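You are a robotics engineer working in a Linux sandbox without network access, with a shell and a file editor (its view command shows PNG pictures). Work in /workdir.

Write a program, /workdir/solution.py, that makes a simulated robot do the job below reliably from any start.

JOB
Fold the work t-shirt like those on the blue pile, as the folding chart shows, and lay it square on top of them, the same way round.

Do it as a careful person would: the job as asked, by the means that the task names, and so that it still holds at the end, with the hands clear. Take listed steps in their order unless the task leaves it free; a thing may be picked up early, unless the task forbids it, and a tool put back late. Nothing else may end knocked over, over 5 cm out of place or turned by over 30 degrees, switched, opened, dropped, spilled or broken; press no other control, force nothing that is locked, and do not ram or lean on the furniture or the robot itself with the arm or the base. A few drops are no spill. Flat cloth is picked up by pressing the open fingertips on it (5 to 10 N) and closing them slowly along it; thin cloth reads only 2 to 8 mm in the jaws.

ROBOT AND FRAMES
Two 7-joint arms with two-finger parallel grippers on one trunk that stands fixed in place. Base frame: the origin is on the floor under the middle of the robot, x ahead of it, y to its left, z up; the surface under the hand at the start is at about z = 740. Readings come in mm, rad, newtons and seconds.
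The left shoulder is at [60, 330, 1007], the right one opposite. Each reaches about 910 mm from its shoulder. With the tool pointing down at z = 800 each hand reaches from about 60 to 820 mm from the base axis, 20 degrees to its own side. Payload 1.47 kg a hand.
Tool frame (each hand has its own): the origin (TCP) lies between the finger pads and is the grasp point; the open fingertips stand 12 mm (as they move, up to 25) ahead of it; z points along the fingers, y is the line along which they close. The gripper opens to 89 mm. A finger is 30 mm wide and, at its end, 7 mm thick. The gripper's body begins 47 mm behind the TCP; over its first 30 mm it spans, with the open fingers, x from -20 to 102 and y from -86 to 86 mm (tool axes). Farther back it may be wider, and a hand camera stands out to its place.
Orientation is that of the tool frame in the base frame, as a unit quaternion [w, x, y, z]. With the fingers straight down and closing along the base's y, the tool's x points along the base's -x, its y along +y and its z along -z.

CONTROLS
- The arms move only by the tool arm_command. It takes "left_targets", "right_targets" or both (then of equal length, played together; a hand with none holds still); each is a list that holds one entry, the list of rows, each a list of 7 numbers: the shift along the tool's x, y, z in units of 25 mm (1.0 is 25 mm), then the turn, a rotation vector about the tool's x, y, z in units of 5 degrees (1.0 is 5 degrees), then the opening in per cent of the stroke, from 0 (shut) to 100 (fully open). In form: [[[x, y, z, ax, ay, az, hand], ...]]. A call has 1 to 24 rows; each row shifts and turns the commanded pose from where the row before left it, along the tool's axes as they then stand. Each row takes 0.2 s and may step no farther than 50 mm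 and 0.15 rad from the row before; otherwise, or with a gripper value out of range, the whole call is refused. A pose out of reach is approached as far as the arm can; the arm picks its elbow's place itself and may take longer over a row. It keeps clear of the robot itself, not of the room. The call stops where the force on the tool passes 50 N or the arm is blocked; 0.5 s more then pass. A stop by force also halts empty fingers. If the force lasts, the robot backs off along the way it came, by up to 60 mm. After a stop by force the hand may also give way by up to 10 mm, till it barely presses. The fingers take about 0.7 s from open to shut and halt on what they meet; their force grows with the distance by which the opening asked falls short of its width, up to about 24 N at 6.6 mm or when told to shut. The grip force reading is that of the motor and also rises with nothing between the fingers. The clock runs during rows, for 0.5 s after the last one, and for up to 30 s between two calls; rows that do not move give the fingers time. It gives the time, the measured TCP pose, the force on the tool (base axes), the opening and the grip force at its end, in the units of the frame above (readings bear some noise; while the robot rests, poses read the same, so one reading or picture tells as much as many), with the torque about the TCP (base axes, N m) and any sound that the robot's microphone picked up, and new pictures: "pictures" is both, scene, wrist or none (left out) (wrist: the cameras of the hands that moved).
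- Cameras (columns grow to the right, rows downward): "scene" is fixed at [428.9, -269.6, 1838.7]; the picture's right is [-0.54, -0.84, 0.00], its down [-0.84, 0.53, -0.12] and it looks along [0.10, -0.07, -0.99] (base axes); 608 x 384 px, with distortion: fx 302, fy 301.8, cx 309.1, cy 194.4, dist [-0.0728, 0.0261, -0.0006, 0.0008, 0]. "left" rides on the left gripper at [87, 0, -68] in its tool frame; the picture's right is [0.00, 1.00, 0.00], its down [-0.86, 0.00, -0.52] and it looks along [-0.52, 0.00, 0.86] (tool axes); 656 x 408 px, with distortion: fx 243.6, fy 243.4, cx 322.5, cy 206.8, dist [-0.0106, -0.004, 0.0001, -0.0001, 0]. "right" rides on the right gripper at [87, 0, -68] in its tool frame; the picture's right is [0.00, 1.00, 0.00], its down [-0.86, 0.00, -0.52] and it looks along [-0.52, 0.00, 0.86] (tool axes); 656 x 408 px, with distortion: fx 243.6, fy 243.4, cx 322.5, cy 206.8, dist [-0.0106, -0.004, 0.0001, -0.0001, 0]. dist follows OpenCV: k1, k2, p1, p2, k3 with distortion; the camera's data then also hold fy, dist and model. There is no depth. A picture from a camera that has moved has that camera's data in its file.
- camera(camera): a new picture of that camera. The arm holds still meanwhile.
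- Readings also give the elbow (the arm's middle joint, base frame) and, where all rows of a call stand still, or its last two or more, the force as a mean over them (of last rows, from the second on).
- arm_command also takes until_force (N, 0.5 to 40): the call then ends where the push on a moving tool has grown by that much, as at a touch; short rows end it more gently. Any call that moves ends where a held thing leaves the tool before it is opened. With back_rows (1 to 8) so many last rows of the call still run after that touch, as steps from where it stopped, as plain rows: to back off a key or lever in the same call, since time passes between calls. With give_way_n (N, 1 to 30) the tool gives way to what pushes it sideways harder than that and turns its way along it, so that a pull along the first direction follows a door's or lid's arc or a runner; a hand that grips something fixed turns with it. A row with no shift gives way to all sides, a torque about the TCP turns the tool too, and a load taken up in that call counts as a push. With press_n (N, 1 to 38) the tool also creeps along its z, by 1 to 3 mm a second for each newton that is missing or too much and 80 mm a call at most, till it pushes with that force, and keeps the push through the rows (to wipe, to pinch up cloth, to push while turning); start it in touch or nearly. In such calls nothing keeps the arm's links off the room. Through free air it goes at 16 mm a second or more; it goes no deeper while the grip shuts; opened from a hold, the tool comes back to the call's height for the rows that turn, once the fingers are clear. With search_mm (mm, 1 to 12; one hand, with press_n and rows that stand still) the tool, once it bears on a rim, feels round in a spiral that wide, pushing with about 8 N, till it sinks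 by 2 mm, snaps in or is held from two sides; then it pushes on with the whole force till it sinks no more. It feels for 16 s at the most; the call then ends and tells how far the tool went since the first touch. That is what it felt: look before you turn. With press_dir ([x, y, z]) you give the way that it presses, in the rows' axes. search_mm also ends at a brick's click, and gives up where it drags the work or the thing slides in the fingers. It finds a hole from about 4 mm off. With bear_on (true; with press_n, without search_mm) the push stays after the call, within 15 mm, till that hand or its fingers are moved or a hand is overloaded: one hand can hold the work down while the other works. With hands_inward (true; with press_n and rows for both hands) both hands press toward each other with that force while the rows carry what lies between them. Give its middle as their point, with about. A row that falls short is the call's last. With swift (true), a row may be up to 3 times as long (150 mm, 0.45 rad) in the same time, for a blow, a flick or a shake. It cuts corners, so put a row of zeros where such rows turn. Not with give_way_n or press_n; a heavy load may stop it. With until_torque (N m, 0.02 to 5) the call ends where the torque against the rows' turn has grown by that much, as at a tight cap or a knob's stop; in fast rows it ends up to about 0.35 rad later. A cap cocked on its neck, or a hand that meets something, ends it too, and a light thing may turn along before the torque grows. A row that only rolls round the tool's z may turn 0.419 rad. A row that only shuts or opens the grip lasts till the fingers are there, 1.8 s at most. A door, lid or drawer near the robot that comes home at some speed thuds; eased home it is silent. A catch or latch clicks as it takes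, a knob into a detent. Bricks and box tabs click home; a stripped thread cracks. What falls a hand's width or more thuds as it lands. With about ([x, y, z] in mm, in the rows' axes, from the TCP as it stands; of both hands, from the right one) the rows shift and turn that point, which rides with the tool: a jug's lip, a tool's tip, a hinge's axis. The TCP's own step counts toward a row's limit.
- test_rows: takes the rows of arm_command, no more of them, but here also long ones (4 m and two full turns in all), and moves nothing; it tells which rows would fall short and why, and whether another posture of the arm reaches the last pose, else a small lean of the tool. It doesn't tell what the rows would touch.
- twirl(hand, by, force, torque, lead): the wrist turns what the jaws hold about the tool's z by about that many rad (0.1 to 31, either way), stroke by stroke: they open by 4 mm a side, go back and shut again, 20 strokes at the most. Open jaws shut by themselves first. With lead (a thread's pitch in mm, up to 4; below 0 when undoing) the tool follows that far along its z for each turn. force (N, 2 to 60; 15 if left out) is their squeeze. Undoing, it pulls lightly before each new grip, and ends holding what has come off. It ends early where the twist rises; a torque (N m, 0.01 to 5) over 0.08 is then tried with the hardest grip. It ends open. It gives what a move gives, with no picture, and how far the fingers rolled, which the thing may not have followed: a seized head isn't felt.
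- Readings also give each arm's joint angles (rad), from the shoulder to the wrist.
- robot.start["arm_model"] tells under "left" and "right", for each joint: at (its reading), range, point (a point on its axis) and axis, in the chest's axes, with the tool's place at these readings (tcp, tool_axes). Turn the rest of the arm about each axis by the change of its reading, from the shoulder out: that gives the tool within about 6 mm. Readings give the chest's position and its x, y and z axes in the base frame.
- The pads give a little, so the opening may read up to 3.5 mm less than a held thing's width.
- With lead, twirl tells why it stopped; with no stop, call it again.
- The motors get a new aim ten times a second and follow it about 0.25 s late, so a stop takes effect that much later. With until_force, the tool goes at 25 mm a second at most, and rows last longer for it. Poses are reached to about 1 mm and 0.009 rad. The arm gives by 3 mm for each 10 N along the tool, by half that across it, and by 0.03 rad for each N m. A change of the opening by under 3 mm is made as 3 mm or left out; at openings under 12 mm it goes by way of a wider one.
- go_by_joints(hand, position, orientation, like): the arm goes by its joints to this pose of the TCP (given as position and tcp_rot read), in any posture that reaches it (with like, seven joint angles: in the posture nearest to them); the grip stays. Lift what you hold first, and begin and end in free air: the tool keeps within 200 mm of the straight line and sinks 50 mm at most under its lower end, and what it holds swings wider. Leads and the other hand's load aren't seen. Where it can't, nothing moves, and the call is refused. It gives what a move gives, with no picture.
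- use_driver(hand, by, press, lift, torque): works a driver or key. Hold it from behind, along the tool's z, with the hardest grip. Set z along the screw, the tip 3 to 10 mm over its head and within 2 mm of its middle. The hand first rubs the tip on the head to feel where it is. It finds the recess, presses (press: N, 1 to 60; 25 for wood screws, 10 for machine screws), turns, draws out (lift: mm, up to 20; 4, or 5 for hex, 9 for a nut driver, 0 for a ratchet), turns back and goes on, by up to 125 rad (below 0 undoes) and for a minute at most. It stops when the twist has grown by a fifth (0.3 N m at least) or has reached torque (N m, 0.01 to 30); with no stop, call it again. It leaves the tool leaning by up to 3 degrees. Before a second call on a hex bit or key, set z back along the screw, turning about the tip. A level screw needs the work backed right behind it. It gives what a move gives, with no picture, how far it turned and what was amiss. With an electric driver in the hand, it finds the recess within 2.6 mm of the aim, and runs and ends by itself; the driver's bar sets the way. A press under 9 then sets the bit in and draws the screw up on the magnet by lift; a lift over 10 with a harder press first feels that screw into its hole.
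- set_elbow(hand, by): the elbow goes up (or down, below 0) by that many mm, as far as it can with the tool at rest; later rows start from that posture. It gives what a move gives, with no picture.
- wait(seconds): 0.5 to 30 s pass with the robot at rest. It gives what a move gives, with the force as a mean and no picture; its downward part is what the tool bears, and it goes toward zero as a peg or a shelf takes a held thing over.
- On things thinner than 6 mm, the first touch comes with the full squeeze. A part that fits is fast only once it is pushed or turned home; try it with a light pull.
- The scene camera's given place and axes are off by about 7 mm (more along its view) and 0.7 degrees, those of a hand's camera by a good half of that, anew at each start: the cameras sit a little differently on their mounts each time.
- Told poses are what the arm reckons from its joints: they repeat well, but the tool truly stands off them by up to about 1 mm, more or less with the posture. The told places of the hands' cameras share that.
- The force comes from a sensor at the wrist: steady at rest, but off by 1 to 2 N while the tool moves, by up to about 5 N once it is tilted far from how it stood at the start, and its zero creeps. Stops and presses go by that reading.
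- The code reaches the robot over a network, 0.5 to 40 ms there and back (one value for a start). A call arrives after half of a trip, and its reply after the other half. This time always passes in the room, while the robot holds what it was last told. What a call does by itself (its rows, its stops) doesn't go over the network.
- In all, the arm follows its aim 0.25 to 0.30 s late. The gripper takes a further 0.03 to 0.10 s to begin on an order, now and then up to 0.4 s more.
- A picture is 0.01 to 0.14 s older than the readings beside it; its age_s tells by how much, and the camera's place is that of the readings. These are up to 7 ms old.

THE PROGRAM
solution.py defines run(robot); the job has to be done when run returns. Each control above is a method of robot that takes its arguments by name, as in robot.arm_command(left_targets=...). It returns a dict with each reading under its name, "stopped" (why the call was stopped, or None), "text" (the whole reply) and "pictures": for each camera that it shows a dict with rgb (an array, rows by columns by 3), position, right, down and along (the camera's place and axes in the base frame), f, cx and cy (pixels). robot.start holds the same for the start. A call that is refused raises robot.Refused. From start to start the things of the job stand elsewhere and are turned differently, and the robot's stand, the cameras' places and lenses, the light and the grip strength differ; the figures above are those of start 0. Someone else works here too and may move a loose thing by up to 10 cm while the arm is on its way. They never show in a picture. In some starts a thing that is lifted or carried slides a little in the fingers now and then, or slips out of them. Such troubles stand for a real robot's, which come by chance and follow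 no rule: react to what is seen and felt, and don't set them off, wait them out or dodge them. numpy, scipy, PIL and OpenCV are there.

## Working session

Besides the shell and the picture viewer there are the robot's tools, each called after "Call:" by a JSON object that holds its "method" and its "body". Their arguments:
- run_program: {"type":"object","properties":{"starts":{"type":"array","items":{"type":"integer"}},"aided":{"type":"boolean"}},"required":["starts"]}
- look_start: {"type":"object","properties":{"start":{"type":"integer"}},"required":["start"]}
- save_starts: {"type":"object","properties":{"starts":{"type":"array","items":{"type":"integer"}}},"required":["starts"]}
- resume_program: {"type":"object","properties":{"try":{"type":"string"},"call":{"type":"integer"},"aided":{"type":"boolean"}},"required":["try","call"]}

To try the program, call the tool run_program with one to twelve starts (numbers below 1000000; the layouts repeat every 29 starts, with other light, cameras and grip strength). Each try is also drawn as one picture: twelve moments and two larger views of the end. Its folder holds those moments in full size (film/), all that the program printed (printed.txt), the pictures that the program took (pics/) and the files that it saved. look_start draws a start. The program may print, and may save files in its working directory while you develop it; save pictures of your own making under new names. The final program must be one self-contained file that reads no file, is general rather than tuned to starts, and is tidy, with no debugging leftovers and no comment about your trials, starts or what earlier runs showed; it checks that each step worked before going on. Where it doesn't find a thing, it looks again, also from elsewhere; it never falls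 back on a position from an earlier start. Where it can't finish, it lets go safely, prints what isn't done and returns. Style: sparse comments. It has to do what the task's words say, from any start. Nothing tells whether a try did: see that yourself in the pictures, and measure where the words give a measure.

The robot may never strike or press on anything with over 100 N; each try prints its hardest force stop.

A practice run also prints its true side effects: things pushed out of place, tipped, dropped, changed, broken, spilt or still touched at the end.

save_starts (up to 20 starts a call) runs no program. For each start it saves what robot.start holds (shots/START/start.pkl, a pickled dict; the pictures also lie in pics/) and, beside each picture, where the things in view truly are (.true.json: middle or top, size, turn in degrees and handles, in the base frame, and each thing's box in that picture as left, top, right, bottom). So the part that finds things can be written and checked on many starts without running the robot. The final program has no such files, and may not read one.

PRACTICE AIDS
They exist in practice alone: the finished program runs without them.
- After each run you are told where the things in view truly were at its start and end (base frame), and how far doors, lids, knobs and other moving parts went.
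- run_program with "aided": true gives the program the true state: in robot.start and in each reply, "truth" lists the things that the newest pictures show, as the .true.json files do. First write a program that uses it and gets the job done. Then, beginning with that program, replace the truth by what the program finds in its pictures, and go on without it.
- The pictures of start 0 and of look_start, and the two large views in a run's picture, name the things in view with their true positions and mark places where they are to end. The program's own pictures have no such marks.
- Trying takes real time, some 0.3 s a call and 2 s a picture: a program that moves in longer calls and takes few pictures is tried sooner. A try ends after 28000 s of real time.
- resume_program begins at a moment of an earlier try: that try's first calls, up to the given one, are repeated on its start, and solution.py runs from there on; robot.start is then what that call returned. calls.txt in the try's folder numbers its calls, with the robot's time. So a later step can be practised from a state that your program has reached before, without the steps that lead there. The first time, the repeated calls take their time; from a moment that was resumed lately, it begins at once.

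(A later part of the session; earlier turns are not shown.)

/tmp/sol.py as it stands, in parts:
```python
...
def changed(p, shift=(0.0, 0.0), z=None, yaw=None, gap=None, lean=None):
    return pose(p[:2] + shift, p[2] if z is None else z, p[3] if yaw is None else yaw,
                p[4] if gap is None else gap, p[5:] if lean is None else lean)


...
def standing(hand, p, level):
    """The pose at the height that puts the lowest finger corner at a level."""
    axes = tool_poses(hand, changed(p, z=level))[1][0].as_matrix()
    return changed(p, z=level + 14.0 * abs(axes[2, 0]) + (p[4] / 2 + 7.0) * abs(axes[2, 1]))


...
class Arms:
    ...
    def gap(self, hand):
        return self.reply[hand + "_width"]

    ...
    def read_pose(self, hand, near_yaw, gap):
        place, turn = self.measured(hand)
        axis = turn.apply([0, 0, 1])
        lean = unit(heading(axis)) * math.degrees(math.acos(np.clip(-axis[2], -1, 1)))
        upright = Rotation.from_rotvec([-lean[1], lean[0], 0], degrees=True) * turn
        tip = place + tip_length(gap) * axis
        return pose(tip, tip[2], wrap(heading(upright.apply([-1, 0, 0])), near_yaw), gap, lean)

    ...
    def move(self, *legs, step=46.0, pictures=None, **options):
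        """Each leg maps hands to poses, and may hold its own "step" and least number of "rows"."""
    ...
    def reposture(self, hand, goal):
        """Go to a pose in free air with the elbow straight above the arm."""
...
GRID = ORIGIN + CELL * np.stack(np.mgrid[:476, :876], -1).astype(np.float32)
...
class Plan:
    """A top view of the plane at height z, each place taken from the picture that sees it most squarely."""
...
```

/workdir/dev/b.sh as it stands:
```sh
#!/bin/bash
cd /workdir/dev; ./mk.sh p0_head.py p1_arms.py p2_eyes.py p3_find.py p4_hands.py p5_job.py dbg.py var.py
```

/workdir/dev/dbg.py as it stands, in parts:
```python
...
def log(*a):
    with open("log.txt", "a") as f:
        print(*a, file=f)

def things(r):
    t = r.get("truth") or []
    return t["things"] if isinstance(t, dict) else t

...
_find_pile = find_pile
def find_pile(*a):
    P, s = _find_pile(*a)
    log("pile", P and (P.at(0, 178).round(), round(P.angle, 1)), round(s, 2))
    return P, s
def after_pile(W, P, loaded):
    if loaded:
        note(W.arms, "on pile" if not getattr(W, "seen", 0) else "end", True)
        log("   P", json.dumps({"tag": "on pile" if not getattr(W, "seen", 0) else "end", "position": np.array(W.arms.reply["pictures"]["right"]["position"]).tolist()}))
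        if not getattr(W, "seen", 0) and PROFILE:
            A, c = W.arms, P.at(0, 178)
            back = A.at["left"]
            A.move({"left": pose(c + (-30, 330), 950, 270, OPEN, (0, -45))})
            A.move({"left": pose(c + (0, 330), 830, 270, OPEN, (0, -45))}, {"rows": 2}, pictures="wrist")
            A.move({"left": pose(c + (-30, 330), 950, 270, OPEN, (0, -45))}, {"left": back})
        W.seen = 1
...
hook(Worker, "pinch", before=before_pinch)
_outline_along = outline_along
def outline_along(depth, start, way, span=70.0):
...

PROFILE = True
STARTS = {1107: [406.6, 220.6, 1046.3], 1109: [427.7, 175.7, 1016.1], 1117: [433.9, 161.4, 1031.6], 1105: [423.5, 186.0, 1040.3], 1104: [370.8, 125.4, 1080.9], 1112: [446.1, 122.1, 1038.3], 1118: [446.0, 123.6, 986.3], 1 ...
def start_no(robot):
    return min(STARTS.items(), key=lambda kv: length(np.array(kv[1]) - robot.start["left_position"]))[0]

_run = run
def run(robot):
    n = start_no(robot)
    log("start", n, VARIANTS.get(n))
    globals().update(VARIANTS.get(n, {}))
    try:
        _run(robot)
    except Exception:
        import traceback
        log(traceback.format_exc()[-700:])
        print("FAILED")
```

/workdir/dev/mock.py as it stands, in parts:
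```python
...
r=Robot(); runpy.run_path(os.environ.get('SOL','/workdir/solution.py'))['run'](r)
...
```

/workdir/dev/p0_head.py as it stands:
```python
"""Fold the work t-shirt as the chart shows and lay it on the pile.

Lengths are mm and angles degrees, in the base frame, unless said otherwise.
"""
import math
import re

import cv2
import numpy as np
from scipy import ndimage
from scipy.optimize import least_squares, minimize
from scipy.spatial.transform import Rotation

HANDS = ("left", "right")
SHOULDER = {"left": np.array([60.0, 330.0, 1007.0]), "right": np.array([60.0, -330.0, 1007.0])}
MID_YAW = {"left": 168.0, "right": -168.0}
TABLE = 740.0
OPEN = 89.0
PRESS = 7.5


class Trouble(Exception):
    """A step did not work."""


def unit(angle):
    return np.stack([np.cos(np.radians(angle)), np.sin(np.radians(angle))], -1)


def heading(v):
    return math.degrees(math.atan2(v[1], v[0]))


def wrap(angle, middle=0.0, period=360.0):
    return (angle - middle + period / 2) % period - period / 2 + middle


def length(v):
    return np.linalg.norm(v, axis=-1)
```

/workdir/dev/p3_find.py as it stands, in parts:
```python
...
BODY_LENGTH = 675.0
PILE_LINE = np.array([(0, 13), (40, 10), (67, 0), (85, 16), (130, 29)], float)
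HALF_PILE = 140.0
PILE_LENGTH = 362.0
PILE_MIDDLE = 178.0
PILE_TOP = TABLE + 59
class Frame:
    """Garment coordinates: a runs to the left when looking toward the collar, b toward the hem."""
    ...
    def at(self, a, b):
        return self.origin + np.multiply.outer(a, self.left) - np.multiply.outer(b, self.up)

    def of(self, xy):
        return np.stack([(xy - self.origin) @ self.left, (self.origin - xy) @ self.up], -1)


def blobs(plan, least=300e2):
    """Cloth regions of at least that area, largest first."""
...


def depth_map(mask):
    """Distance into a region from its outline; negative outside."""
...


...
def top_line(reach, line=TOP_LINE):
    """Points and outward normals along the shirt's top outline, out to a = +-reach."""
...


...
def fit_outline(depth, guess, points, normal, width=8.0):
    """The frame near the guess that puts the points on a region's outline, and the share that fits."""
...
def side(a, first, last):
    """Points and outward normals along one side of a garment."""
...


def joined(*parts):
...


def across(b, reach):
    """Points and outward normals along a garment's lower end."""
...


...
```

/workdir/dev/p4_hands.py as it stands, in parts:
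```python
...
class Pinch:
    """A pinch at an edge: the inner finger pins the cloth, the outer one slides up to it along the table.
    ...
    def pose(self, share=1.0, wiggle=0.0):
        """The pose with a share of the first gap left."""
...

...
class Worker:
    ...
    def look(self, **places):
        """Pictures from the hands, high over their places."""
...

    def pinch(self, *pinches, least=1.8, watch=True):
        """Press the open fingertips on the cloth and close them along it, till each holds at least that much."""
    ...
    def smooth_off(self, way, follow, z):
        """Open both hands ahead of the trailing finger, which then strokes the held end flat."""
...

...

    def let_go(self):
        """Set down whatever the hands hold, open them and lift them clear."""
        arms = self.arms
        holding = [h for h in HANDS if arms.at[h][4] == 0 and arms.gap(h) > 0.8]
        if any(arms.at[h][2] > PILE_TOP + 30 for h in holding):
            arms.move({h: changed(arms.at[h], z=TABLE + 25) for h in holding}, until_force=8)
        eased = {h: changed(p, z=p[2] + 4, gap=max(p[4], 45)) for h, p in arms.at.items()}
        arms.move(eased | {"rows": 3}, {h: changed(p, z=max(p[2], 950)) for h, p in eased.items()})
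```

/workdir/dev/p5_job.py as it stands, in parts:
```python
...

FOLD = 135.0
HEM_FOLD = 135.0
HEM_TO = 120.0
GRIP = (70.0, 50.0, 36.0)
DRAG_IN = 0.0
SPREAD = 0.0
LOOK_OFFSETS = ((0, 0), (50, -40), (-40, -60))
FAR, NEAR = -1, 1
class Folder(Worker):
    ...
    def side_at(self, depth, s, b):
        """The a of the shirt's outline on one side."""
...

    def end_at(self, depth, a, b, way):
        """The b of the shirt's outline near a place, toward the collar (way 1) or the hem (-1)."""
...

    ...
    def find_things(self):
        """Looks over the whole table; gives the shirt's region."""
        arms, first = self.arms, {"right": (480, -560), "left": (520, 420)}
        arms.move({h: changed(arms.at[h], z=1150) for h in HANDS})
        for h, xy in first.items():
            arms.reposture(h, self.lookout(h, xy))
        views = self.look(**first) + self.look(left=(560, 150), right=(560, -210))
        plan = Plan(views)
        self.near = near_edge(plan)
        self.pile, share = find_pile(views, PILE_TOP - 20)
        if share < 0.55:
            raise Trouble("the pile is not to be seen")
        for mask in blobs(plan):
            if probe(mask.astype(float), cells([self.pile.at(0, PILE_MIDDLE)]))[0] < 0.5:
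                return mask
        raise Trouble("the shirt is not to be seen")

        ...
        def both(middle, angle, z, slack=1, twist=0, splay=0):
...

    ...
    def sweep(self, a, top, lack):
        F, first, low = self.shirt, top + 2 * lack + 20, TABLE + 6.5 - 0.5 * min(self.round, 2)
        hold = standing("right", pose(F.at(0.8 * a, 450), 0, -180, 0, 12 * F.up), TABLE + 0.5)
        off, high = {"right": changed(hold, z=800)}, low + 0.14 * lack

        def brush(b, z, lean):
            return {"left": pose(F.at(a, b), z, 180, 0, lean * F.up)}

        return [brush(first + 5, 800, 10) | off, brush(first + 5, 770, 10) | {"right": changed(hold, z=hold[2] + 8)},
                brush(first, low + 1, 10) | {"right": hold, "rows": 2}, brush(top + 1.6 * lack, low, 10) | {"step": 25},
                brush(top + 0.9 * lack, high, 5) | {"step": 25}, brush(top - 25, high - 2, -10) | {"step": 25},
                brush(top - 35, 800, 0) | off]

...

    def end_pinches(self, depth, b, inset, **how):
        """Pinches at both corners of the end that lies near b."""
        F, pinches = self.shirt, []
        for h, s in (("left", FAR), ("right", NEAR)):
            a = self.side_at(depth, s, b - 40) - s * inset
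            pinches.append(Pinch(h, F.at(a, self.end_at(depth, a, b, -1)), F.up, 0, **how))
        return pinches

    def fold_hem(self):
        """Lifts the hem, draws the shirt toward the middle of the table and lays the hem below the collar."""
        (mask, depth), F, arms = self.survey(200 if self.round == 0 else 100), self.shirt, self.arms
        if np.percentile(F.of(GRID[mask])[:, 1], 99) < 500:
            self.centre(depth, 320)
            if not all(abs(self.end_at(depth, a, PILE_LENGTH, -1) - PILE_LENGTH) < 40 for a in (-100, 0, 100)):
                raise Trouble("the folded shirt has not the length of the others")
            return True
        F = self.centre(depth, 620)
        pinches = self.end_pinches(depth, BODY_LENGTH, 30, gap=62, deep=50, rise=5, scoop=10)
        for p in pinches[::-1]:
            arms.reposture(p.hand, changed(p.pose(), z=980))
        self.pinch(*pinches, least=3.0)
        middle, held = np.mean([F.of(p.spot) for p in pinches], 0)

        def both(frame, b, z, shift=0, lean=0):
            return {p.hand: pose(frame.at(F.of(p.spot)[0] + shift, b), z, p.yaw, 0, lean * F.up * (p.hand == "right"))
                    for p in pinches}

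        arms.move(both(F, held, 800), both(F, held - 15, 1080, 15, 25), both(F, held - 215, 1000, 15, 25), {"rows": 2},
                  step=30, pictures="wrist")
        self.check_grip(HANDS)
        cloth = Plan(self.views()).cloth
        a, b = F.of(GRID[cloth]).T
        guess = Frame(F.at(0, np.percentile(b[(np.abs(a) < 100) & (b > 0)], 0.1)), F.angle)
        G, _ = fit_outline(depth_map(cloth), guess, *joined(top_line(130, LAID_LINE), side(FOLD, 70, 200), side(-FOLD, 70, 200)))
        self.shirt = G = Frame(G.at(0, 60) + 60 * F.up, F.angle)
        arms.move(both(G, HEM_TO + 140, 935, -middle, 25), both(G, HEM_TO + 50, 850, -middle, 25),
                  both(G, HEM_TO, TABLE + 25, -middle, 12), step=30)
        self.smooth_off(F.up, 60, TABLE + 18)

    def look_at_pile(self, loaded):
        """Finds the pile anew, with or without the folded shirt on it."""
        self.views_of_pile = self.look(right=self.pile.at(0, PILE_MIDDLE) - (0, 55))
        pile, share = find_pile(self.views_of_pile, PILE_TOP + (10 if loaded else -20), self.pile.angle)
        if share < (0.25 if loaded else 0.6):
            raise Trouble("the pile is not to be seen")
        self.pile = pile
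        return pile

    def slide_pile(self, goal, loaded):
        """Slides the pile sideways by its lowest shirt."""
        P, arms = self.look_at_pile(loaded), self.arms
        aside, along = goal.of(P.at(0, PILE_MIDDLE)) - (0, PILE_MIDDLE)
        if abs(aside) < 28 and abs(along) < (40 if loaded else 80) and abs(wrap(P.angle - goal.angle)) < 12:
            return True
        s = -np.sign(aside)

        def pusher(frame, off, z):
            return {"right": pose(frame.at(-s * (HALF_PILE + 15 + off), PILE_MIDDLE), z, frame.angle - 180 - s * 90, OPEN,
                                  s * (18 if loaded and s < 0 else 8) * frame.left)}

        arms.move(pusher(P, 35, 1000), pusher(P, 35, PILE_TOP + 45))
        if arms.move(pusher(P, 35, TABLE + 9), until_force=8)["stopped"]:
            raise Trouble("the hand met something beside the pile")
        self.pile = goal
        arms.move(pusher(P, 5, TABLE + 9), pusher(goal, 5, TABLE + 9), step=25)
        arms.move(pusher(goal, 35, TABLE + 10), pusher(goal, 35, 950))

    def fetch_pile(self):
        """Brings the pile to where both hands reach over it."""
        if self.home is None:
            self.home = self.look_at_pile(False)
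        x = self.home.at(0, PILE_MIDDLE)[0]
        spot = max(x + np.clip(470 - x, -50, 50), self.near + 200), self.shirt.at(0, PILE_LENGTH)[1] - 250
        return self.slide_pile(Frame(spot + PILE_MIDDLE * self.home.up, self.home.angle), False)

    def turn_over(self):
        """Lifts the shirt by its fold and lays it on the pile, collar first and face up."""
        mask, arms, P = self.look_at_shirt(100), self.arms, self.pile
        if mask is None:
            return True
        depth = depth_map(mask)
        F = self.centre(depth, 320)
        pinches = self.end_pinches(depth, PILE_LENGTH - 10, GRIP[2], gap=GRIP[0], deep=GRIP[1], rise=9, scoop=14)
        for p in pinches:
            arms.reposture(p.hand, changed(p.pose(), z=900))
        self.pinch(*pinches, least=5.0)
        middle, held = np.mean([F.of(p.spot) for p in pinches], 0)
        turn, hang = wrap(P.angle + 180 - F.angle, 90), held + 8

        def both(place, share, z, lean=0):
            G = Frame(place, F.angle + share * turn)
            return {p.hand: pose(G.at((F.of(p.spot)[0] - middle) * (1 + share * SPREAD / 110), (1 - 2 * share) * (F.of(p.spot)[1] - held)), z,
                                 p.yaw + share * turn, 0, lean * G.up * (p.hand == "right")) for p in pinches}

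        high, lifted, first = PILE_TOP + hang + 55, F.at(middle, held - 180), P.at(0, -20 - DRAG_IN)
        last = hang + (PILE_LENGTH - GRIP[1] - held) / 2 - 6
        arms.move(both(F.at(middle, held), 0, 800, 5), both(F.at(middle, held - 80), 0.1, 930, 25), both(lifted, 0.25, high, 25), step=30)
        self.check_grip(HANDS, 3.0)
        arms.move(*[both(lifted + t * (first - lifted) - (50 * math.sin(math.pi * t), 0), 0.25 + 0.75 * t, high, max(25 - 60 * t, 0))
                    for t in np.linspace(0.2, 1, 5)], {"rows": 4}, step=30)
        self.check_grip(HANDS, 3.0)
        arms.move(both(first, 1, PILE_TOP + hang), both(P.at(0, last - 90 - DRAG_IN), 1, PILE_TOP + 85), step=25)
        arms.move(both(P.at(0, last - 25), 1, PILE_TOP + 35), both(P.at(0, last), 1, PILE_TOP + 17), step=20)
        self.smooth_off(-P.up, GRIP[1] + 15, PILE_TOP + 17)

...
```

View /workdir/v/a.png

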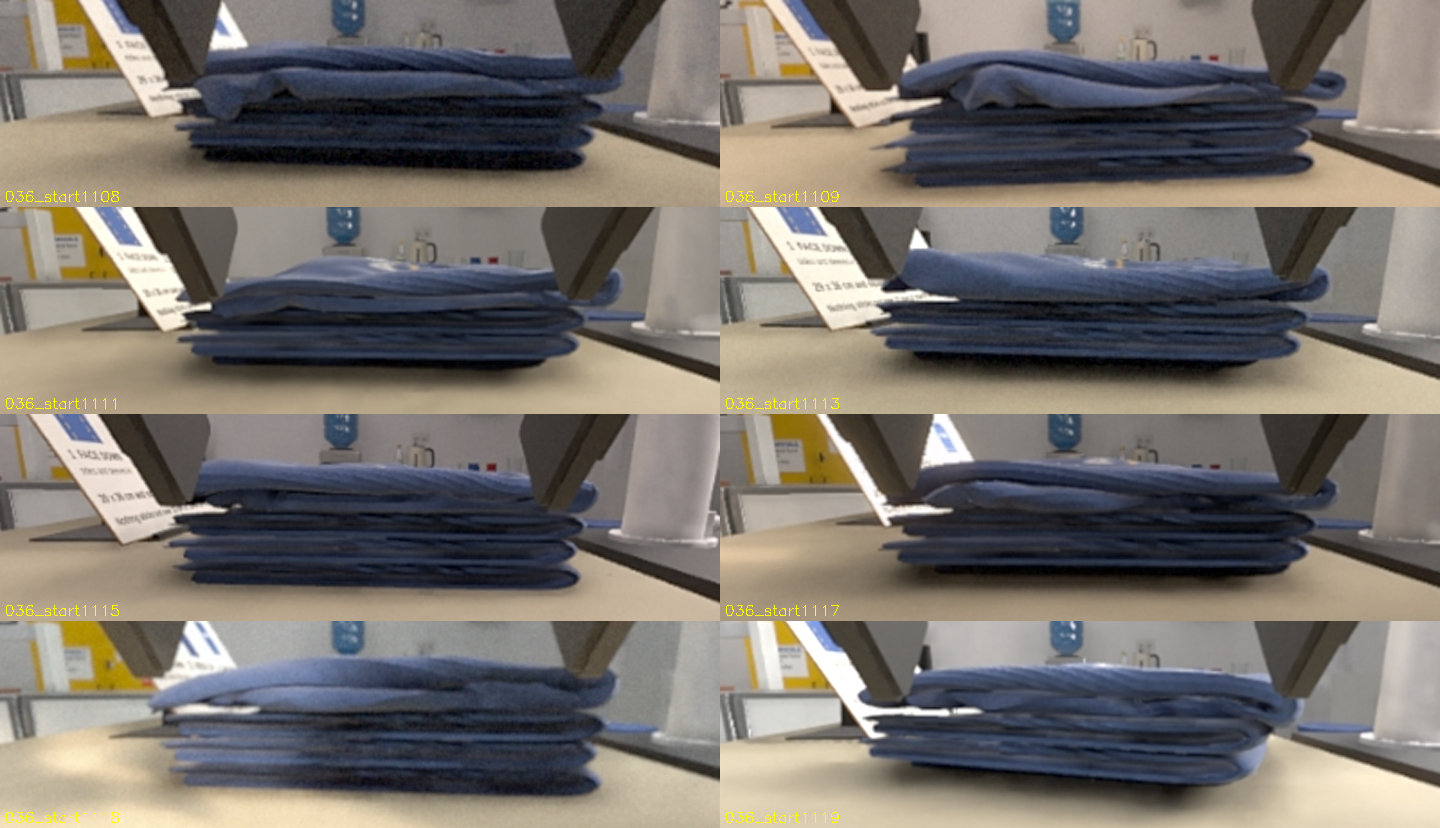

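```bash
cd /workdir/dev
python3 - <<'EOF'
def sub(s,a,b):
    assert a in s, a
    return s.replace(a,b)
s=open('p3_find.py').read()
a=s.index('def find_pile')
s=s[:a]+'''def find_pile(plan, like=None):
    """The share that fits, frame and points of the topmost shirt on the pile (turned about like that, if given)."""
    outline = joined(top_line(125, PILE_LINE), side(HALF_PILE, 50, 340), side(-HALF_PILE, 50, 340),
                     across(PILE_LENGTH, 120))
    fits = [(0.0, None, None)]
    for mask in blobs(plan, 700e2):
        middle, _, angle = cv2.minAreaRect(GRID[mask].astype(np.float32))
        depth = depth_map(mask)
        for turn in angle + np.arange(0, 360, 90):
            if like is None or abs(wrap(turn - like)) < 45:
                frame, share = fit_outline(depth, Frame(middle + unit(turn) * PILE_MIDDLE, wrap(turn)), *outline, 5.0)
                fits.append((share, frame, GRID[mask]))
    return max(fits, key=lambda f: f[0])
'''
open('p3_find.py','w').write(s)

s=open('p4_hands.py').read()
a=s.index('    def let_go')
s=s[:a]+'''    def let_go(self):
        """Set down whatever the hands hold, open them and lift them clear."""
        arms = self.arms
        arms.at = {h: arms.read_pose(h, p[3], p[4]) for h, p in arms.at.items()}
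        holding = [h for h in HANDS if arms.at[h][4] == 0 and arms.gap(h) > 0.8]
        if holding and all(arms.at[h][2] > TABLE + 40 for h in holding):
            with suppress(Trouble):
                arms.move({h: changed(arms.at[h], z=TABLE + 25) for h in holding}, until_force=8)
        for h, away in (("right", -70), ("left", 70)):
            p = changed(arms.at[h], z=arms.at[h][2] + 4, gap=max(arms.at[h][4], 45))
            with suppress(Trouble):
                arms.move({h: p, "rows": 3}, {h: changed(p, z=max(p[2], PILE_TOP + 70))},
                          {h: changed(p, (0, away), z=max(p[2], 950))})


'''
open('p4_hands.py','w').write(s)
s=open('p0_head.py').read()
s=sub(s,"import re\n","import re\nfrom contextlib import suppress\n")
open('p0_head.py','w').write(s)

s=open('p5_job.py').read()
s=sub(s,'''FOLD = 135.0
HEM_FOLD = 135.0
HEM_TO = 120.0
GRIP = (70.0, 50.0, 36.0)
DRAG_IN = 0.0
SPREAD = 0.0''','''FOLD = 138.0
HEM_FOLD = 129.0
HEM_TO = 135.0
GRIP = (70.0, 50.0, 34.0)
DRAG_IN = 60.0
SPREAD = 4.0''')
s=sub(s,"self.pile, share = find_pile(views, PILE_TOP - 20)","share, self.pile, _ = find_pile(Plan(views, PILE_TOP - 20))")
s=sub(s,"pose(F.at(0.8 * a, 450), 0, -180, 0, 12 * F.up), TABLE + 0.5)","pose(F.at(0.8 * a, 450), 0, -180, 30, 12 * F.up), TABLE + 0.5)")
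s=sub(s,'''        def brush(b, z, lean):
            return {"left": pose(F.at(a, b), z, 180, 0, lean * F.up)}''','''        def brush(b, z, lean, gap=0):
            return {"left": pose(F.at(a, b), z, 180, gap, lean * F.up)}''')
s=sub(s,'''                brush(top - 35, 800, 0) | off]''','''                brush(top - 40, 785, 0, 20) | {"rows": 2}, brush(top - 40, 815, 0, 20) | off]''')
s=sub(s,'''    def end_pinches(self, depth, b, inset, **how):
        """Pinches at both corners of the end that lies near b."""
        F, pinches = self.shirt, []
        for h, s in (("left", FAR), ("right", NEAR)):
            a = self.side_at(depth, s, b - 40) - s * inset
            pinches.append(Pinch(h, F.at(a, self.end_at(depth, a, b, -1)), F.up, 0, **how))
        return pinches
''','''    def take_end(self, depth, b, inset, least, cant=0.0, **how):
        """Pinches both corners of the end that lies near b; gives the pinches."""
        F, pinches = self.shirt, []
        for h, s, aside in (("right", NEAR, (-80, -120)), ("left", FAR, (0, 0))):
            a = self.side_at(depth, s, b - 40) - s * inset
            pinches.append(Pinch(h, F.at(a, self.end_at(depth, a, b, -1)), F.up, 0, cant=cant * (s == NEAR), **how))
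            self.arms.reposture(h, changed(pinches[-1].pose(), aside, z=880))
        self.pinch(*pinches, least=least)
        return pinches
''')
s=sub(s,'''        pinches = self.end_pinches(depth, BODY_LENGTH, 30, gap=62, deep=50, rise=5, scoop=10)
        for p in pinches[::-1]:
            arms.reposture(p.hand, changed(p.pose(), z=980))
        self.pinch(*pinches, least=3.0)
''','''        pinches = self.take_end(depth, BODY_LENGTH, 27, 3.0, cant=-8, gap=62, deep=50, rise=5, scoop=10)
''')
s=sub(s,'''        pinches = self.end_pinches(depth, PILE_LENGTH - 10, GRIP[2], gap=GRIP[0], deep=GRIP[1], rise=9, scoop=14)
        for p in pinches:
            arms.reposture(p.hand, changed(p.pose(), z=900))
        self.pinch(*pinches, least=5.0)
''','''        pinches = self.take_end(depth, PILE_LENGTH, GRIP[2], 5.0, gap=GRIP[0], deep=GRIP[1], rise=9, scoop=14)
''')
s=sub(s,"both(G, HEM_TO, TABLE + 25, -middle, 12)","both(G, HEM_TO, TABLE + 28, -middle, 12)")
s=sub(s,"self.smooth_off(F.up, 60, TABLE + 18)","self.smooth_off(F.up, 60, TABLE + 21)")
s=sub(s,"last = hang + (PILE_LENGTH - GRIP[1] - held) / 2 - 6","last = PILE_MIDDLE + (held - GRIP[1]) / 2 - 10")
s=sub(s,"P.at(0, -20 - DRAG_IN)","P.at(-5, -20 - DRAG_IN)")
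a=s.index('    def look_at_pile'); b=s.index('    def fetch_pile')
s=s[:a]+'''    def look_at_pile(self, loaded):
        """Finds the pile anew, with or without the folded shirt on it; gives its frame and its points."""
        views = []
        for aside in (-55, 110, -180):
            views += self.look(right=self.pile.at(0, PILE_MIDDLE) + (0, aside))
            self.pile_plan = Plan(views, PILE_TOP + (10 if loaded else -20))
            share, frame, points = find_pile(self.pile_plan, self.pile.angle)
            if share > (0.3 if loaded else 0.6):
                self.pile = frame
                return frame, points
        raise Trouble("the pile is not to be seen")

    def slide_pile(self, goal, loaded):
        """Slides the pile sideways by the foot of its lowest shirt."""
        (P, points), arms = self.look_at_pile(loaded), self.arms

        def beyond(frame, s):
            return np.percentile(s * frame.of(points)[:, 0], 99.7) - HALF_PILE

        s = max((1, -1), key=lambda s: beyond(goal, s))
        if beyond(goal, s) < 24 + 4 * self.round:
            if abs(goal.of(P.at(0, 0))[1]) > (40 if loaded else 90) or abs(wrap(P.angle - goal.angle)) > 20:
                raise Trouble("the pile has not come to its place")
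            return True

        def pusher(frame, off, z=None):
            p = pose(frame.at(s * (HALF_PILE + 15 + off), PILE_MIDDLE), TABLE, frame.angle - 180 + s * 90, OPEN, -s * 8 * frame.left)
            return {"right": standing("right", p, TABLE + 3) if z is None else changed(p, z=z)}

        clear = max(beyond(P, s), 0) + 28
        arms.move(pusher(P, clear, 1000), pusher(P, clear, PILE_TOP + 45))
        if arms.move(pusher(P, clear, TABLE + 15), until_force=8)["stopped"]:
            raise Trouble("the hand met something beside the pile")
        self.pile = goal
        arms.move(pusher(P, clear) | {"rows": 2}, pusher(P, 5), pusher(goal, 5), step=22)
        arms.move(pusher(goal, 40, TABLE + 9), pusher(goal, 40, 950))

'''+s[b:]
s=sub(s,"self.home = self.look_at_pile(False)","self.home, _ = self.look_at_pile(False)")
open('p5_job.py','w').write(s)

s=open('dbg.py').read()
s=sub(s,'''    P, s = _find_pile(*a)
''','''    s, P, pts = _find_pile(*a)
''')
s=sub(s,"    return P, s\n","    return s, P, pts\n")
s=sub(s,'''def after_pile(W, P, loaded):
''','''def after_pile(W, r, loaded):
    P = r[0]
    log("   true", [(np.array(x["centre"], int).tolist(), x["yaw"]) for x in things(W.arms.reply) if x["name"].startswith("folded")], "extent", np.percentile(P.of(r[1])[:, 0], [0.3, 99.7]).round())
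''')
a=s.index('STARTS = '); b=s.index('_run = run')
s=s[:a]+s[b:]
s=sub(s,'''    n = start_no(robot)
    log("start", n, VARIANTS.get(n))
    globals().update(VARIANTS.get(n, {}))''','''    v = VARIANTS[round(10 * robot.start["left_position"][0]) % len(VARIANTS)]
    log("variant   ", v)
    globals().update(v)''')
a=s.index('_outline_along = '); b=s.index('PROFILE = True')
s=s[:a]+s[b:]
open('dbg.py','w').write(s)
EOF
cat > var.py <<'EOF'
VARIANTS = [{}, dict(DRAG_IN=25), dict(HEM_TO=150)]
EOF
./b.sh; cat > m.sh <<'EOF'
#!/bin/bash
cd /workdir/dev; N=${N:-14} python3 mock.py 036_start1109 "$1"
EOF
chmod +x m.sh; ls ../runs/036_start1109/pics | grep png | sed 's/.png//' | tr '\n' ' '
```

```text
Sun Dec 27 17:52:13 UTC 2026
000_left 000_right 000_scene 005_left 005_right 006_left 006_right 009_left 009_right 020_left 020_right 028_left 028_right 034_left 034_right 046_left 046_right 055_left 055_right 056_left 064_left 070_left 070_right 076_left 076_right 080_left 080_right 084_left 084_right 086_right 087_right 096_right 097_left 097_right 101_left 101_right 112_left 112_right 113_right 116_left 123_right 125_right 
```

```bash
cd /workdir/dev; ls; cat b.sh m.sh mk.sh; cat p0_head.py p1_arms.py p2_eyes.py
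```

```text
b.sh
dbg.py
fin.py
fin2.py
lg.sh
m.sh
mk.sh
mo.py
mock.py
off.py
old
ov.py
p0_head.py
p1_arms.py
p2_eyes.py
p3_find.py
p4_hands.py
p5_job.py
pk.py
prof.py
pv.py
raw.py
starts.json
t8.py
tail.py
tl.py
var.py
x6.py
y1.py
#!/bin/bash
cd /workdir/dev; ./mk.sh p0_head.py p1_arms.py p2_eyes.py p3_find.py p4_hands.py p5_job.py dbg.py var.py
#!/bin/bash
cd /workdir/dev; N=${N:-14} python3 mock.py 036_start1109 "$1"
#!/bin/bash
cd /workdir/dev; cat "$@" > ../solution.py; python3 -m py_compile ../solution.py; date
"""Fold the work t-shirt as the chart shows and lay it on the pile.

Lengths are mm and angles degrees, in the base frame, unless said otherwise.
"""
import math
import re
from contextlib import suppress

import cv2
import numpy as np
from scipy import ndimage
from scipy.optimize import least_squares, minimize
from scipy.spatial.transform import Rotation

HANDS = ("left", "right")
SHOULDER = {"left": np.array([60.0, 330.0, 1007.0]), "right": np.array([60.0, -330.0, 1007.0])}
MID_YAW = {"left": 168.0, "right": -168.0}
TABLE = 740.0
OPEN = 89.0
PRESS = 7.5


class Trouble(Exception):
    """A step did not work."""


def unit(angle):
    return np.stack([np.cos(np.radians(angle)), np.sin(np.radians(angle))], -1)


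def heading(v):
    return math.degrees(math.atan2(v[1], v[0]))


def wrap(angle, middle=0.0, period=360.0):
    return (angle - middle + period / 2) % period - period / 2 + middle


def length(v):
    return np.linalg.norm(v, axis=-1)


# ---------------------------------------------------------------- arms

def pose(xy, z, yaw, gap, lean=(0.0, 0.0)):
    """Middle of the fingertips, turn about the vertical, jaw gap, and the way the tips lean."""
    return np.array([xy[0], xy[1], z, yaw, gap, lean[0], lean[1]], float)


def changed(p, shift=(0.0, 0.0), z=None, yaw=None, gap=None, lean=None):
    return pose(p[:2] + shift, p[2] if z is None else z, p[3] if yaw is None else yaw,
                p[4] if gap is None else gap, p[5:] if lean is None else lean)


def tip_length(gap):
    return np.interp(gap, [0, 30, 45, 60, 75, OPEN], [24.6, 24.6, 23.6, 21.0, 17.0, 12.5])


def tool_axis(lean):
    size = np.radians(length(lean))[..., None]
    return np.concatenate([np.radians(lean) * np.sinc(size / np.pi), -np.cos(size)], -1)


def reach(hand, poses):
    """The outward way, the lean that the reach demands along it, and how far poses still lie beyond reach."""
    poses = np.atleast_2d(poses)
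    tips, back = poses[:, :3] - SHOULDER[hand], 247.0 + tip_length(poses[:, 4])
    outward = tips[:, :2] / length(tips[:, :2])[:, None]
    extra = np.arange(0.0, 110.0, 0.5)
    axis = tool_axis(poses[:, None, 5:] + extra[:, None] * outward[:, None])
    wrist = tips[:, None] - back[:, None, None] * axis
    along = (wrist * axis).sum(-1)
    stretch = np.hypot(along, length(wrist - along[..., None] * axis) - 76.0)
    allowed = -axis[..., 2] > np.cos(np.radians(np.minimum(42.0 + 0.4 * (poses[:, 2:3] - TABLE), 110.0)))
    stretch[:, 1:][~allowed[:, 1:]] = np.inf
    cramped = np.clip(200.0 - length(wrist[:, 0, :2]), 0.0, 120.0) * (tips[:, 2] < 0)
    lean = extra[np.maximum(stretch, 628.0).argmin(1)] - np.degrees(cramped / back)
    return outward, lean, np.maximum(stretch.min(1) - 630.0, 0.0)


def tool_poses(hand, poses):
    """TCP positions and rotations for poses; the tool leans as far as the reach demands."""
    poses = np.atleast_2d(poses)
    outward, more, beyond = reach(hand, poses)
    lean = poses[:, 5:] + more[:, None] * outward
    reached = poses[:, :3] - np.c_[beyond[:, None] * outward, 0 * beyond]
    tilt = Rotation.from_rotvec(np.c_[lean[:, 1], -lean[:, 0], 0 * more], degrees=True)
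    turn = tilt * Rotation.from_euler("z", poses[:, 3], degrees=True) * Rotation.from_rotvec([0, np.pi, 0])
    return reached - tip_length(poses[:, 4])[:, None] * tool_axis(lean), turn


def standing(hand, p, level):
    """The pose at the height that puts the lowest finger corner at a level."""
    axes = tool_poses(hand, changed(p, z=level))[1][0].as_matrix()
    return changed(p, z=level + 14.0 * abs(axes[2, 0]) + (p[4] / 2 + 7.0) * abs(axes[2, 1]))


def jaw_yaw(hand, closing, camera):
    """Yaw that closes the jaws along one heading, with the camera nearest to another."""
    yaw = wrap(closing + 90.0, camera + 180.0, 180.0)
    return wrap(yaw, MID_YAW[hand])


class Arms:
    """Plays paths of poses as rows and keeps track of where the hands were sent."""

    def __init__(self, robot):
        self.robot, self.reply = robot, robot.start
        self.sent = {h: self.measured(h) for h in HANDS}
        self.at = {h: self.read_pose(h, MID_YAW[h], self.gap(h)) for h in HANDS}

    def measured(self, hand):
        w, x, y, z = self.reply[hand + "_tcp_rot"]
        return np.array(self.reply[hand + "_position"], float), Rotation.from_quat([x, y, z, w])

    def gap(self, hand):
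        return self.reply[hand + "_width"]

    def force(self, hand):
        return np.array(self.reply[hand + "_wrist_force"], float)

    def torque(self, hand):
        return 1000.0 * np.array(self.reply[hand + "_ft_torque"], float)

    def read_pose(self, hand, near_yaw, gap):
        place, turn = self.measured(hand)
        axis = turn.apply([0, 0, 1])
        lean = unit(heading(axis)) * math.degrees(math.acos(np.clip(-axis[2], -1, 1)))
        upright = Rotation.from_rotvec([-lean[1], lean[0], 0], degrees=True) * turn
        tip = place + tip_length(gap) * axis
        return pose(tip, tip[2], wrap(heading(upright.apply([-1, 0, 0])), near_yaw), gap, lean)

    def miss(self, hand):
        return length(self.measured(hand)[0] - tool_poses(hand, self.at[hand])[0][0])

    def sample(self, start, goals, step, least):
        """Poses from start to goals, spaced so that no row is too long for any hand."""
        share = np.linspace(0, 1, 25)
        cost = np.full(24, 1e-6)
        for h, goal in goals.items():
            places, turns = tool_poses(h, start[h] + share[:, None] * (goal - start[h]))
            angles = (turns[:-1].inv() * turns[1:]).magnitude()
            roll_only = abs(goal[3] - start[h][3]) / 24 * math.pi / 180
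            cost = np.maximum(cost, np.maximum(length(np.diff(places, axis=0)) / step,
                                               np.maximum(angles, roll_only) / 0.13))
        total = np.r_[0, np.cumsum(cost)]
        count = max(least, math.ceil(total[-1] - 0.02))
        shares = np.interp(np.linspace(0, total[-1], count + 1)[1:], total, share)
        return [{h: start[h] + s * (goals[h] - start[h]) for h in goals} for s in shares]

    def move(self, *legs, step=46.0, pictures=None, **options):
        """Each leg maps hands to poses, and may hold its own "step" and least number of "rows"."""
        hands = [h for h in HANDS if any(h in leg for leg in legs)]
        here, path = {h: self.at[h] for h in hands}, []
        for leg in legs:
            goals = {h: leg.get(h, here[h]) for h in hands}
            path += self.sample(here, goals, leg.get("step", step), leg.get("rows", 1))
            here = goals
        shortfalls = 0
        while path:
            done = self.send(path[:24], pictures if len(path) <= 24 else None, options)
            if self.reply["stopped"] and "out of reach" not in self.reply["stopped"]:
                if "until_force" in options:
                    return self.reply
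                raise Trouble("a move was stopped: " + self.reply["stopped"])
            shortfalls += done < len(path[:24])
            if shortfalls > 5:
                raise Trouble("an arm cannot get where it should")
            path = path[done + 2 * (done < len(path[:24])):] or path[-1:] * (done < len(path[:24]))
        return self.reply

    def send(self, path, pictures, options):
        """One call; gives how many poses of the path were passed."""
        hands = list(path[0])
        aims = {h: tool_poses(h, [p[h] for p in path]) for h in hands}
        rows, trace, passed = {h: [] for h in hands}, {h: [self.sent[h]] for h in hands}, []
        for k, poses in enumerate(path):
            shift = {h: aims[h][0][k] - trace[h][-1][0] for h in hands}
            turn = {h: (trace[h][-1][1].inv() * aims[h][1][k]).as_rotvec() for h in hands}
            parts = max(1, *(math.ceil(max(length(shift[h]) / 49.5, length(turn[h]) / 0.148)) for h in hands))
            for part in range(min(parts, 24 - len(passed))):
                for h in hands:
                    place, axes = trace[h][-1]
                    rows[h].append([*axes.inv().apply(shift[h] / parts) / 25.0, *np.degrees(turn[h] / parts) / 5.0,
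                                    np.clip(100.0 * poses[h][4] / OPEN, 0.0, 100.0)])
                    trace[h].append((place + shift[h] / parts, axes * Rotation.from_rotvec(turn[h] / parts)))
                passed.append(k + (part == parts - 1))
        targets = {h + "_targets": [np.array(rows[h]).tolist()] for h in hands}
        self.reply = self.robot.arm_command(**targets, **options, **({"pictures": pictures} if pictures else {}))
        short = dict(re.findall(r"(left|right) hand out of reach.*?row (\d+)", self.reply["text"]))
        last = min(map(int, short.values()), default=len(passed))
        for h in hands:
            self.at[h] = path[max(passed[last - 1], 1) - 1][h]
            (place, axes), (aim, aim_axes) = self.measured(h), trace[h][last]
            if h in short:
                self.sent[h] = place, axes
            elif self.reply["stopped"] and not short:
                self.sent[h] = place, axes
                self.at[h] = self.read_pose(h, self.at[h][3], self.at[h][4])
            elif length(self.force(h)) < 2.5:
                self.sent[h] = (aim + place) / 2, aim_axes * Rotation.from_rotvec((aim_axes.inv() * axes).as_rotvec() / 2)
            else:
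                self.sent[h] = aim, aim_axes
        return passed[last - 1]

    def reposture(self, hand, goal):
        """Go to a pose in free air with the elbow straight above the arm."""
        (place,), turn = tool_poses(hand, goal)
        side = -1.0 if hand == "left" else 1.0
        bearing = heading(place - SHOULDER[hand])
        like = [math.radians(side * bearing), -0.1, 0.0, 1.7, 0.0, 1.5,
                math.radians(side * (bearing - goal[3]) - 180.0)]
        x, y, z, w = turn[0].as_quat().tolist()
        try:
            self.reply = self.robot.go_by_joints(hand=hand, position=place.tolist(), orientation=[w, x, y, z], like=like)
        except self.robot.Refused:
            return self.move({hand: goal})
        self.sent[hand] = self.measured(hand)
        self.at[hand] = changed(goal, gap=self.at[hand][4])
        return self.reply


# ---------------------------------------------------------------- cameras

CAMERA_PLACE = np.array([86.5, 0.0, -68.4])
CAMERA_AXES = np.array([[0, 1, 0], [-0.8561, 0, -0.5168], [-0.5168, 0, 0.8561]])
CELL = 2.0
ORIGIN = np.array([100.0, -1000.0])
GRID = ORIGIN + CELL * np.stack(np.mgrid[:476, :876], -1).astype(np.float32)


def pixels(picture, points):
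    """Pixel places of points given in a camera's axes."""
    depth = np.maximum(points[..., 2:], 1.0)
    xy = np.clip(points[..., :2] / depth, -2.0, 2.0)
    r2 = (xy * xy).sum(-1, keepdims=True)
    k1, k2 = picture["dist"][:2]
    return xy * (1 + k1 * r2 + k2 * r2 * r2) * [picture["f"], picture["fy"]] + [picture["cx"], picture["cy"]]


def probe(image, uv):
    return ndimage.map_coordinates(image, [uv[..., 1], uv[..., 0]], order=1, mode="nearest")


def in_camera(points, mount):
    """Tool-frame points in the axes of a hand camera that is off its mount by (shift, turn)."""
    return (points - CAMERA_PLACE - mount[:3]) @ CAMERA_AXES.T @ Rotation.from_rotvec(mount[3:]).as_matrix()


def find_mount(picture):
    """How a hand camera sits on its mount, from the outline of the open fingers in its picture."""
    edges = [((12, 45.1, 11.9), (-12, 45.1, 11.9), 10), ((-15.6, 45.1, 8), (-15.6, 45.1, -15), 10),
             ((14.2, 48.1, 11.9), (14.2, 51.1, 11.9), 5), ((15, 52.2, 9), (15, 52.2, -2), 7)]
    points = np.concatenate([np.linspace(a, b, n) * [1, s, 1] for s in (1, -1) for a, b, n in edges])
    ways = np.concatenate([np.tile(np.subtract(b, a) * [1, s, 1], (n, 1)) for s in (1, -1) for a, b, n in edges])

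    def seen(p, mount=np.zeros(6)):
        return pixels(picture, in_camera(p, mount))

    normal = (seen(points + 0.01 * ways) - seen(points))[:, ::-1] * [1, -1]
    inside = seen(np.sign(points) * [0, 46, 0] + [5, 0, 0])
    normal *= (np.sign(((seen(points) - inside) * normal).sum(1)) / length(normal))[:, None]
    light = picture["rgb"].max(2).astype(np.float32)
    soft, sharp = cv2.GaussianBlur(np.log(light + 8), (0, 0), 1.5), cv2.GaussianBlur(light, (0, 0), 0.7)
    shifts = np.mgrid[-14:14.1:1.4, -14:14.1:1.4, -14:14.1:1.4].reshape(3, -1).T
    uv = seen(points - shifts[:, None])
    contrast = np.clip(probe(soft, uv + 2.5 * normal) - probe(soft, uv - 2.5 * normal), -0.3, 0.6).mean(1)
    if contrast.max() < 0.4:
        return None
    mount, span = np.r_[shifts[contrast.argmax()], 0, 0, 0], np.arange(-4, 4.01, 0.25)
    for _ in range(2):
        line = seen(points, mount)[:, None] + span[:, None] * normal[:, None]
        rise = probe(sharp, line + normal[:, None]) - probe(sharp, line - normal[:, None])
        weight = np.clip(rise - 0.6 * rise.max(1, keepdims=True), 0, None)[..., None] + 1e-9
        edge = (weight * line).sum(1) / weight.sum(1)
        mount = least_squares(lambda m: np.r_[((seen(points, m) - edge) * normal).sum(1), m[:3] / 8, m[3:] / 0.005],
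                              mount, loss="soft_l1", f_scale=0.5).x
    return mount


class View:
    """One picture of a hand camera, with the camera's place corrected for its mount."""

    def __init__(self, picture, mount, gap=OPEN):
        self.picture = picture
        told = np.array([picture["right"], picture["down"], picture["along"]])
        self.place = picture["position"] + mount[:3] @ CAMERA_AXES.T @ told
        self.axes = Rotation.from_rotvec(mount[3:]).as_matrix().T @ told
        self.rgb = picture["rgb"].astype(np.float32)
        self.clear = np.full(self.rgb.shape[:2], 255, np.uint8)
        for s in (1, -1):
            tip = tip_length(gap) + 2.5
            finger = np.array([(x, s * (gap / 2 + y), z) for x in (-19, 19) for y, z in ((-2, tip), (12, tip), (-2, -40), (40, -40))])
            cv2.fillConvexPoly(self.clear, cv2.convexHull(pixels(picture, in_camera(finger, mount)).astype(np.int32)), 0)
        self.clear[335:] = 0
        self.clear = cv2.erode(self.clear, np.ones((5, 5), np.uint8), borderValue=0)

    def project(self, xy, z):
        points = np.concatenate([xy, np.broadcast_to(z, xy.shape[:-1])[..., None]], -1)
        return pixels(self.picture, (points - self.place) @ self.axes.T)


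def cells(xy):
    return (np.asarray(xy) - ORIGIN)[..., ::-1] / CELL


class Plan:
    """A top view of the plane at height z, each place taken from the picture that sees it most squarely."""

    def __init__(self, views, z=TABLE + 4):
        self.views = views
        self.rgb = np.zeros(GRID.shape[:2] + (3,), np.float32)
        self.cloth = np.zeros(GRID.shape[:2], bool)
        best = np.zeros(GRID.shape[:2])
        for view in views:
            uv = view.project(GRID, z).astype(np.float32)
            rgb = cv2.remap(view.rgb, uv, None, cv2.INTER_LINEAR)
            clear = cv2.remap(view.clear, uv, None, cv2.INTER_NEAREST) > 0
            worth = clear / np.hypot(length(GRID - view.place[:2]), 0.5 * (view.place[2] - z))
            take = worth > best
            self.rgb[take], self.cloth[take], best[take] = rgb[take], is_blue(rgb, clear)[take], worth[take]
        self.seen = best > 0
        self.cloth = ndimage.binary_opening(self.cloth, iterations=1)


def is_blue(rgb, valid):
    red, green, blue = np.moveaxis(cv2.GaussianBlur(rgb, (0, 0), 0.6), -1, 0)
    tint = (blue - red) / (red + green + blue + 20)
    cloth, table = valid & (tint > 0.08) & (blue > 1.12 * green), valid & (tint < -0.01)
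    if cloth.sum() < 200 or table.sum() < 200:
        return cloth
    limit = 0.6 * np.median(tint[table]) + 0.4 * np.median(tint[cloth])
    return valid & (tint > max(limit, 0.03)) & (blue > 1.04 * green)
```

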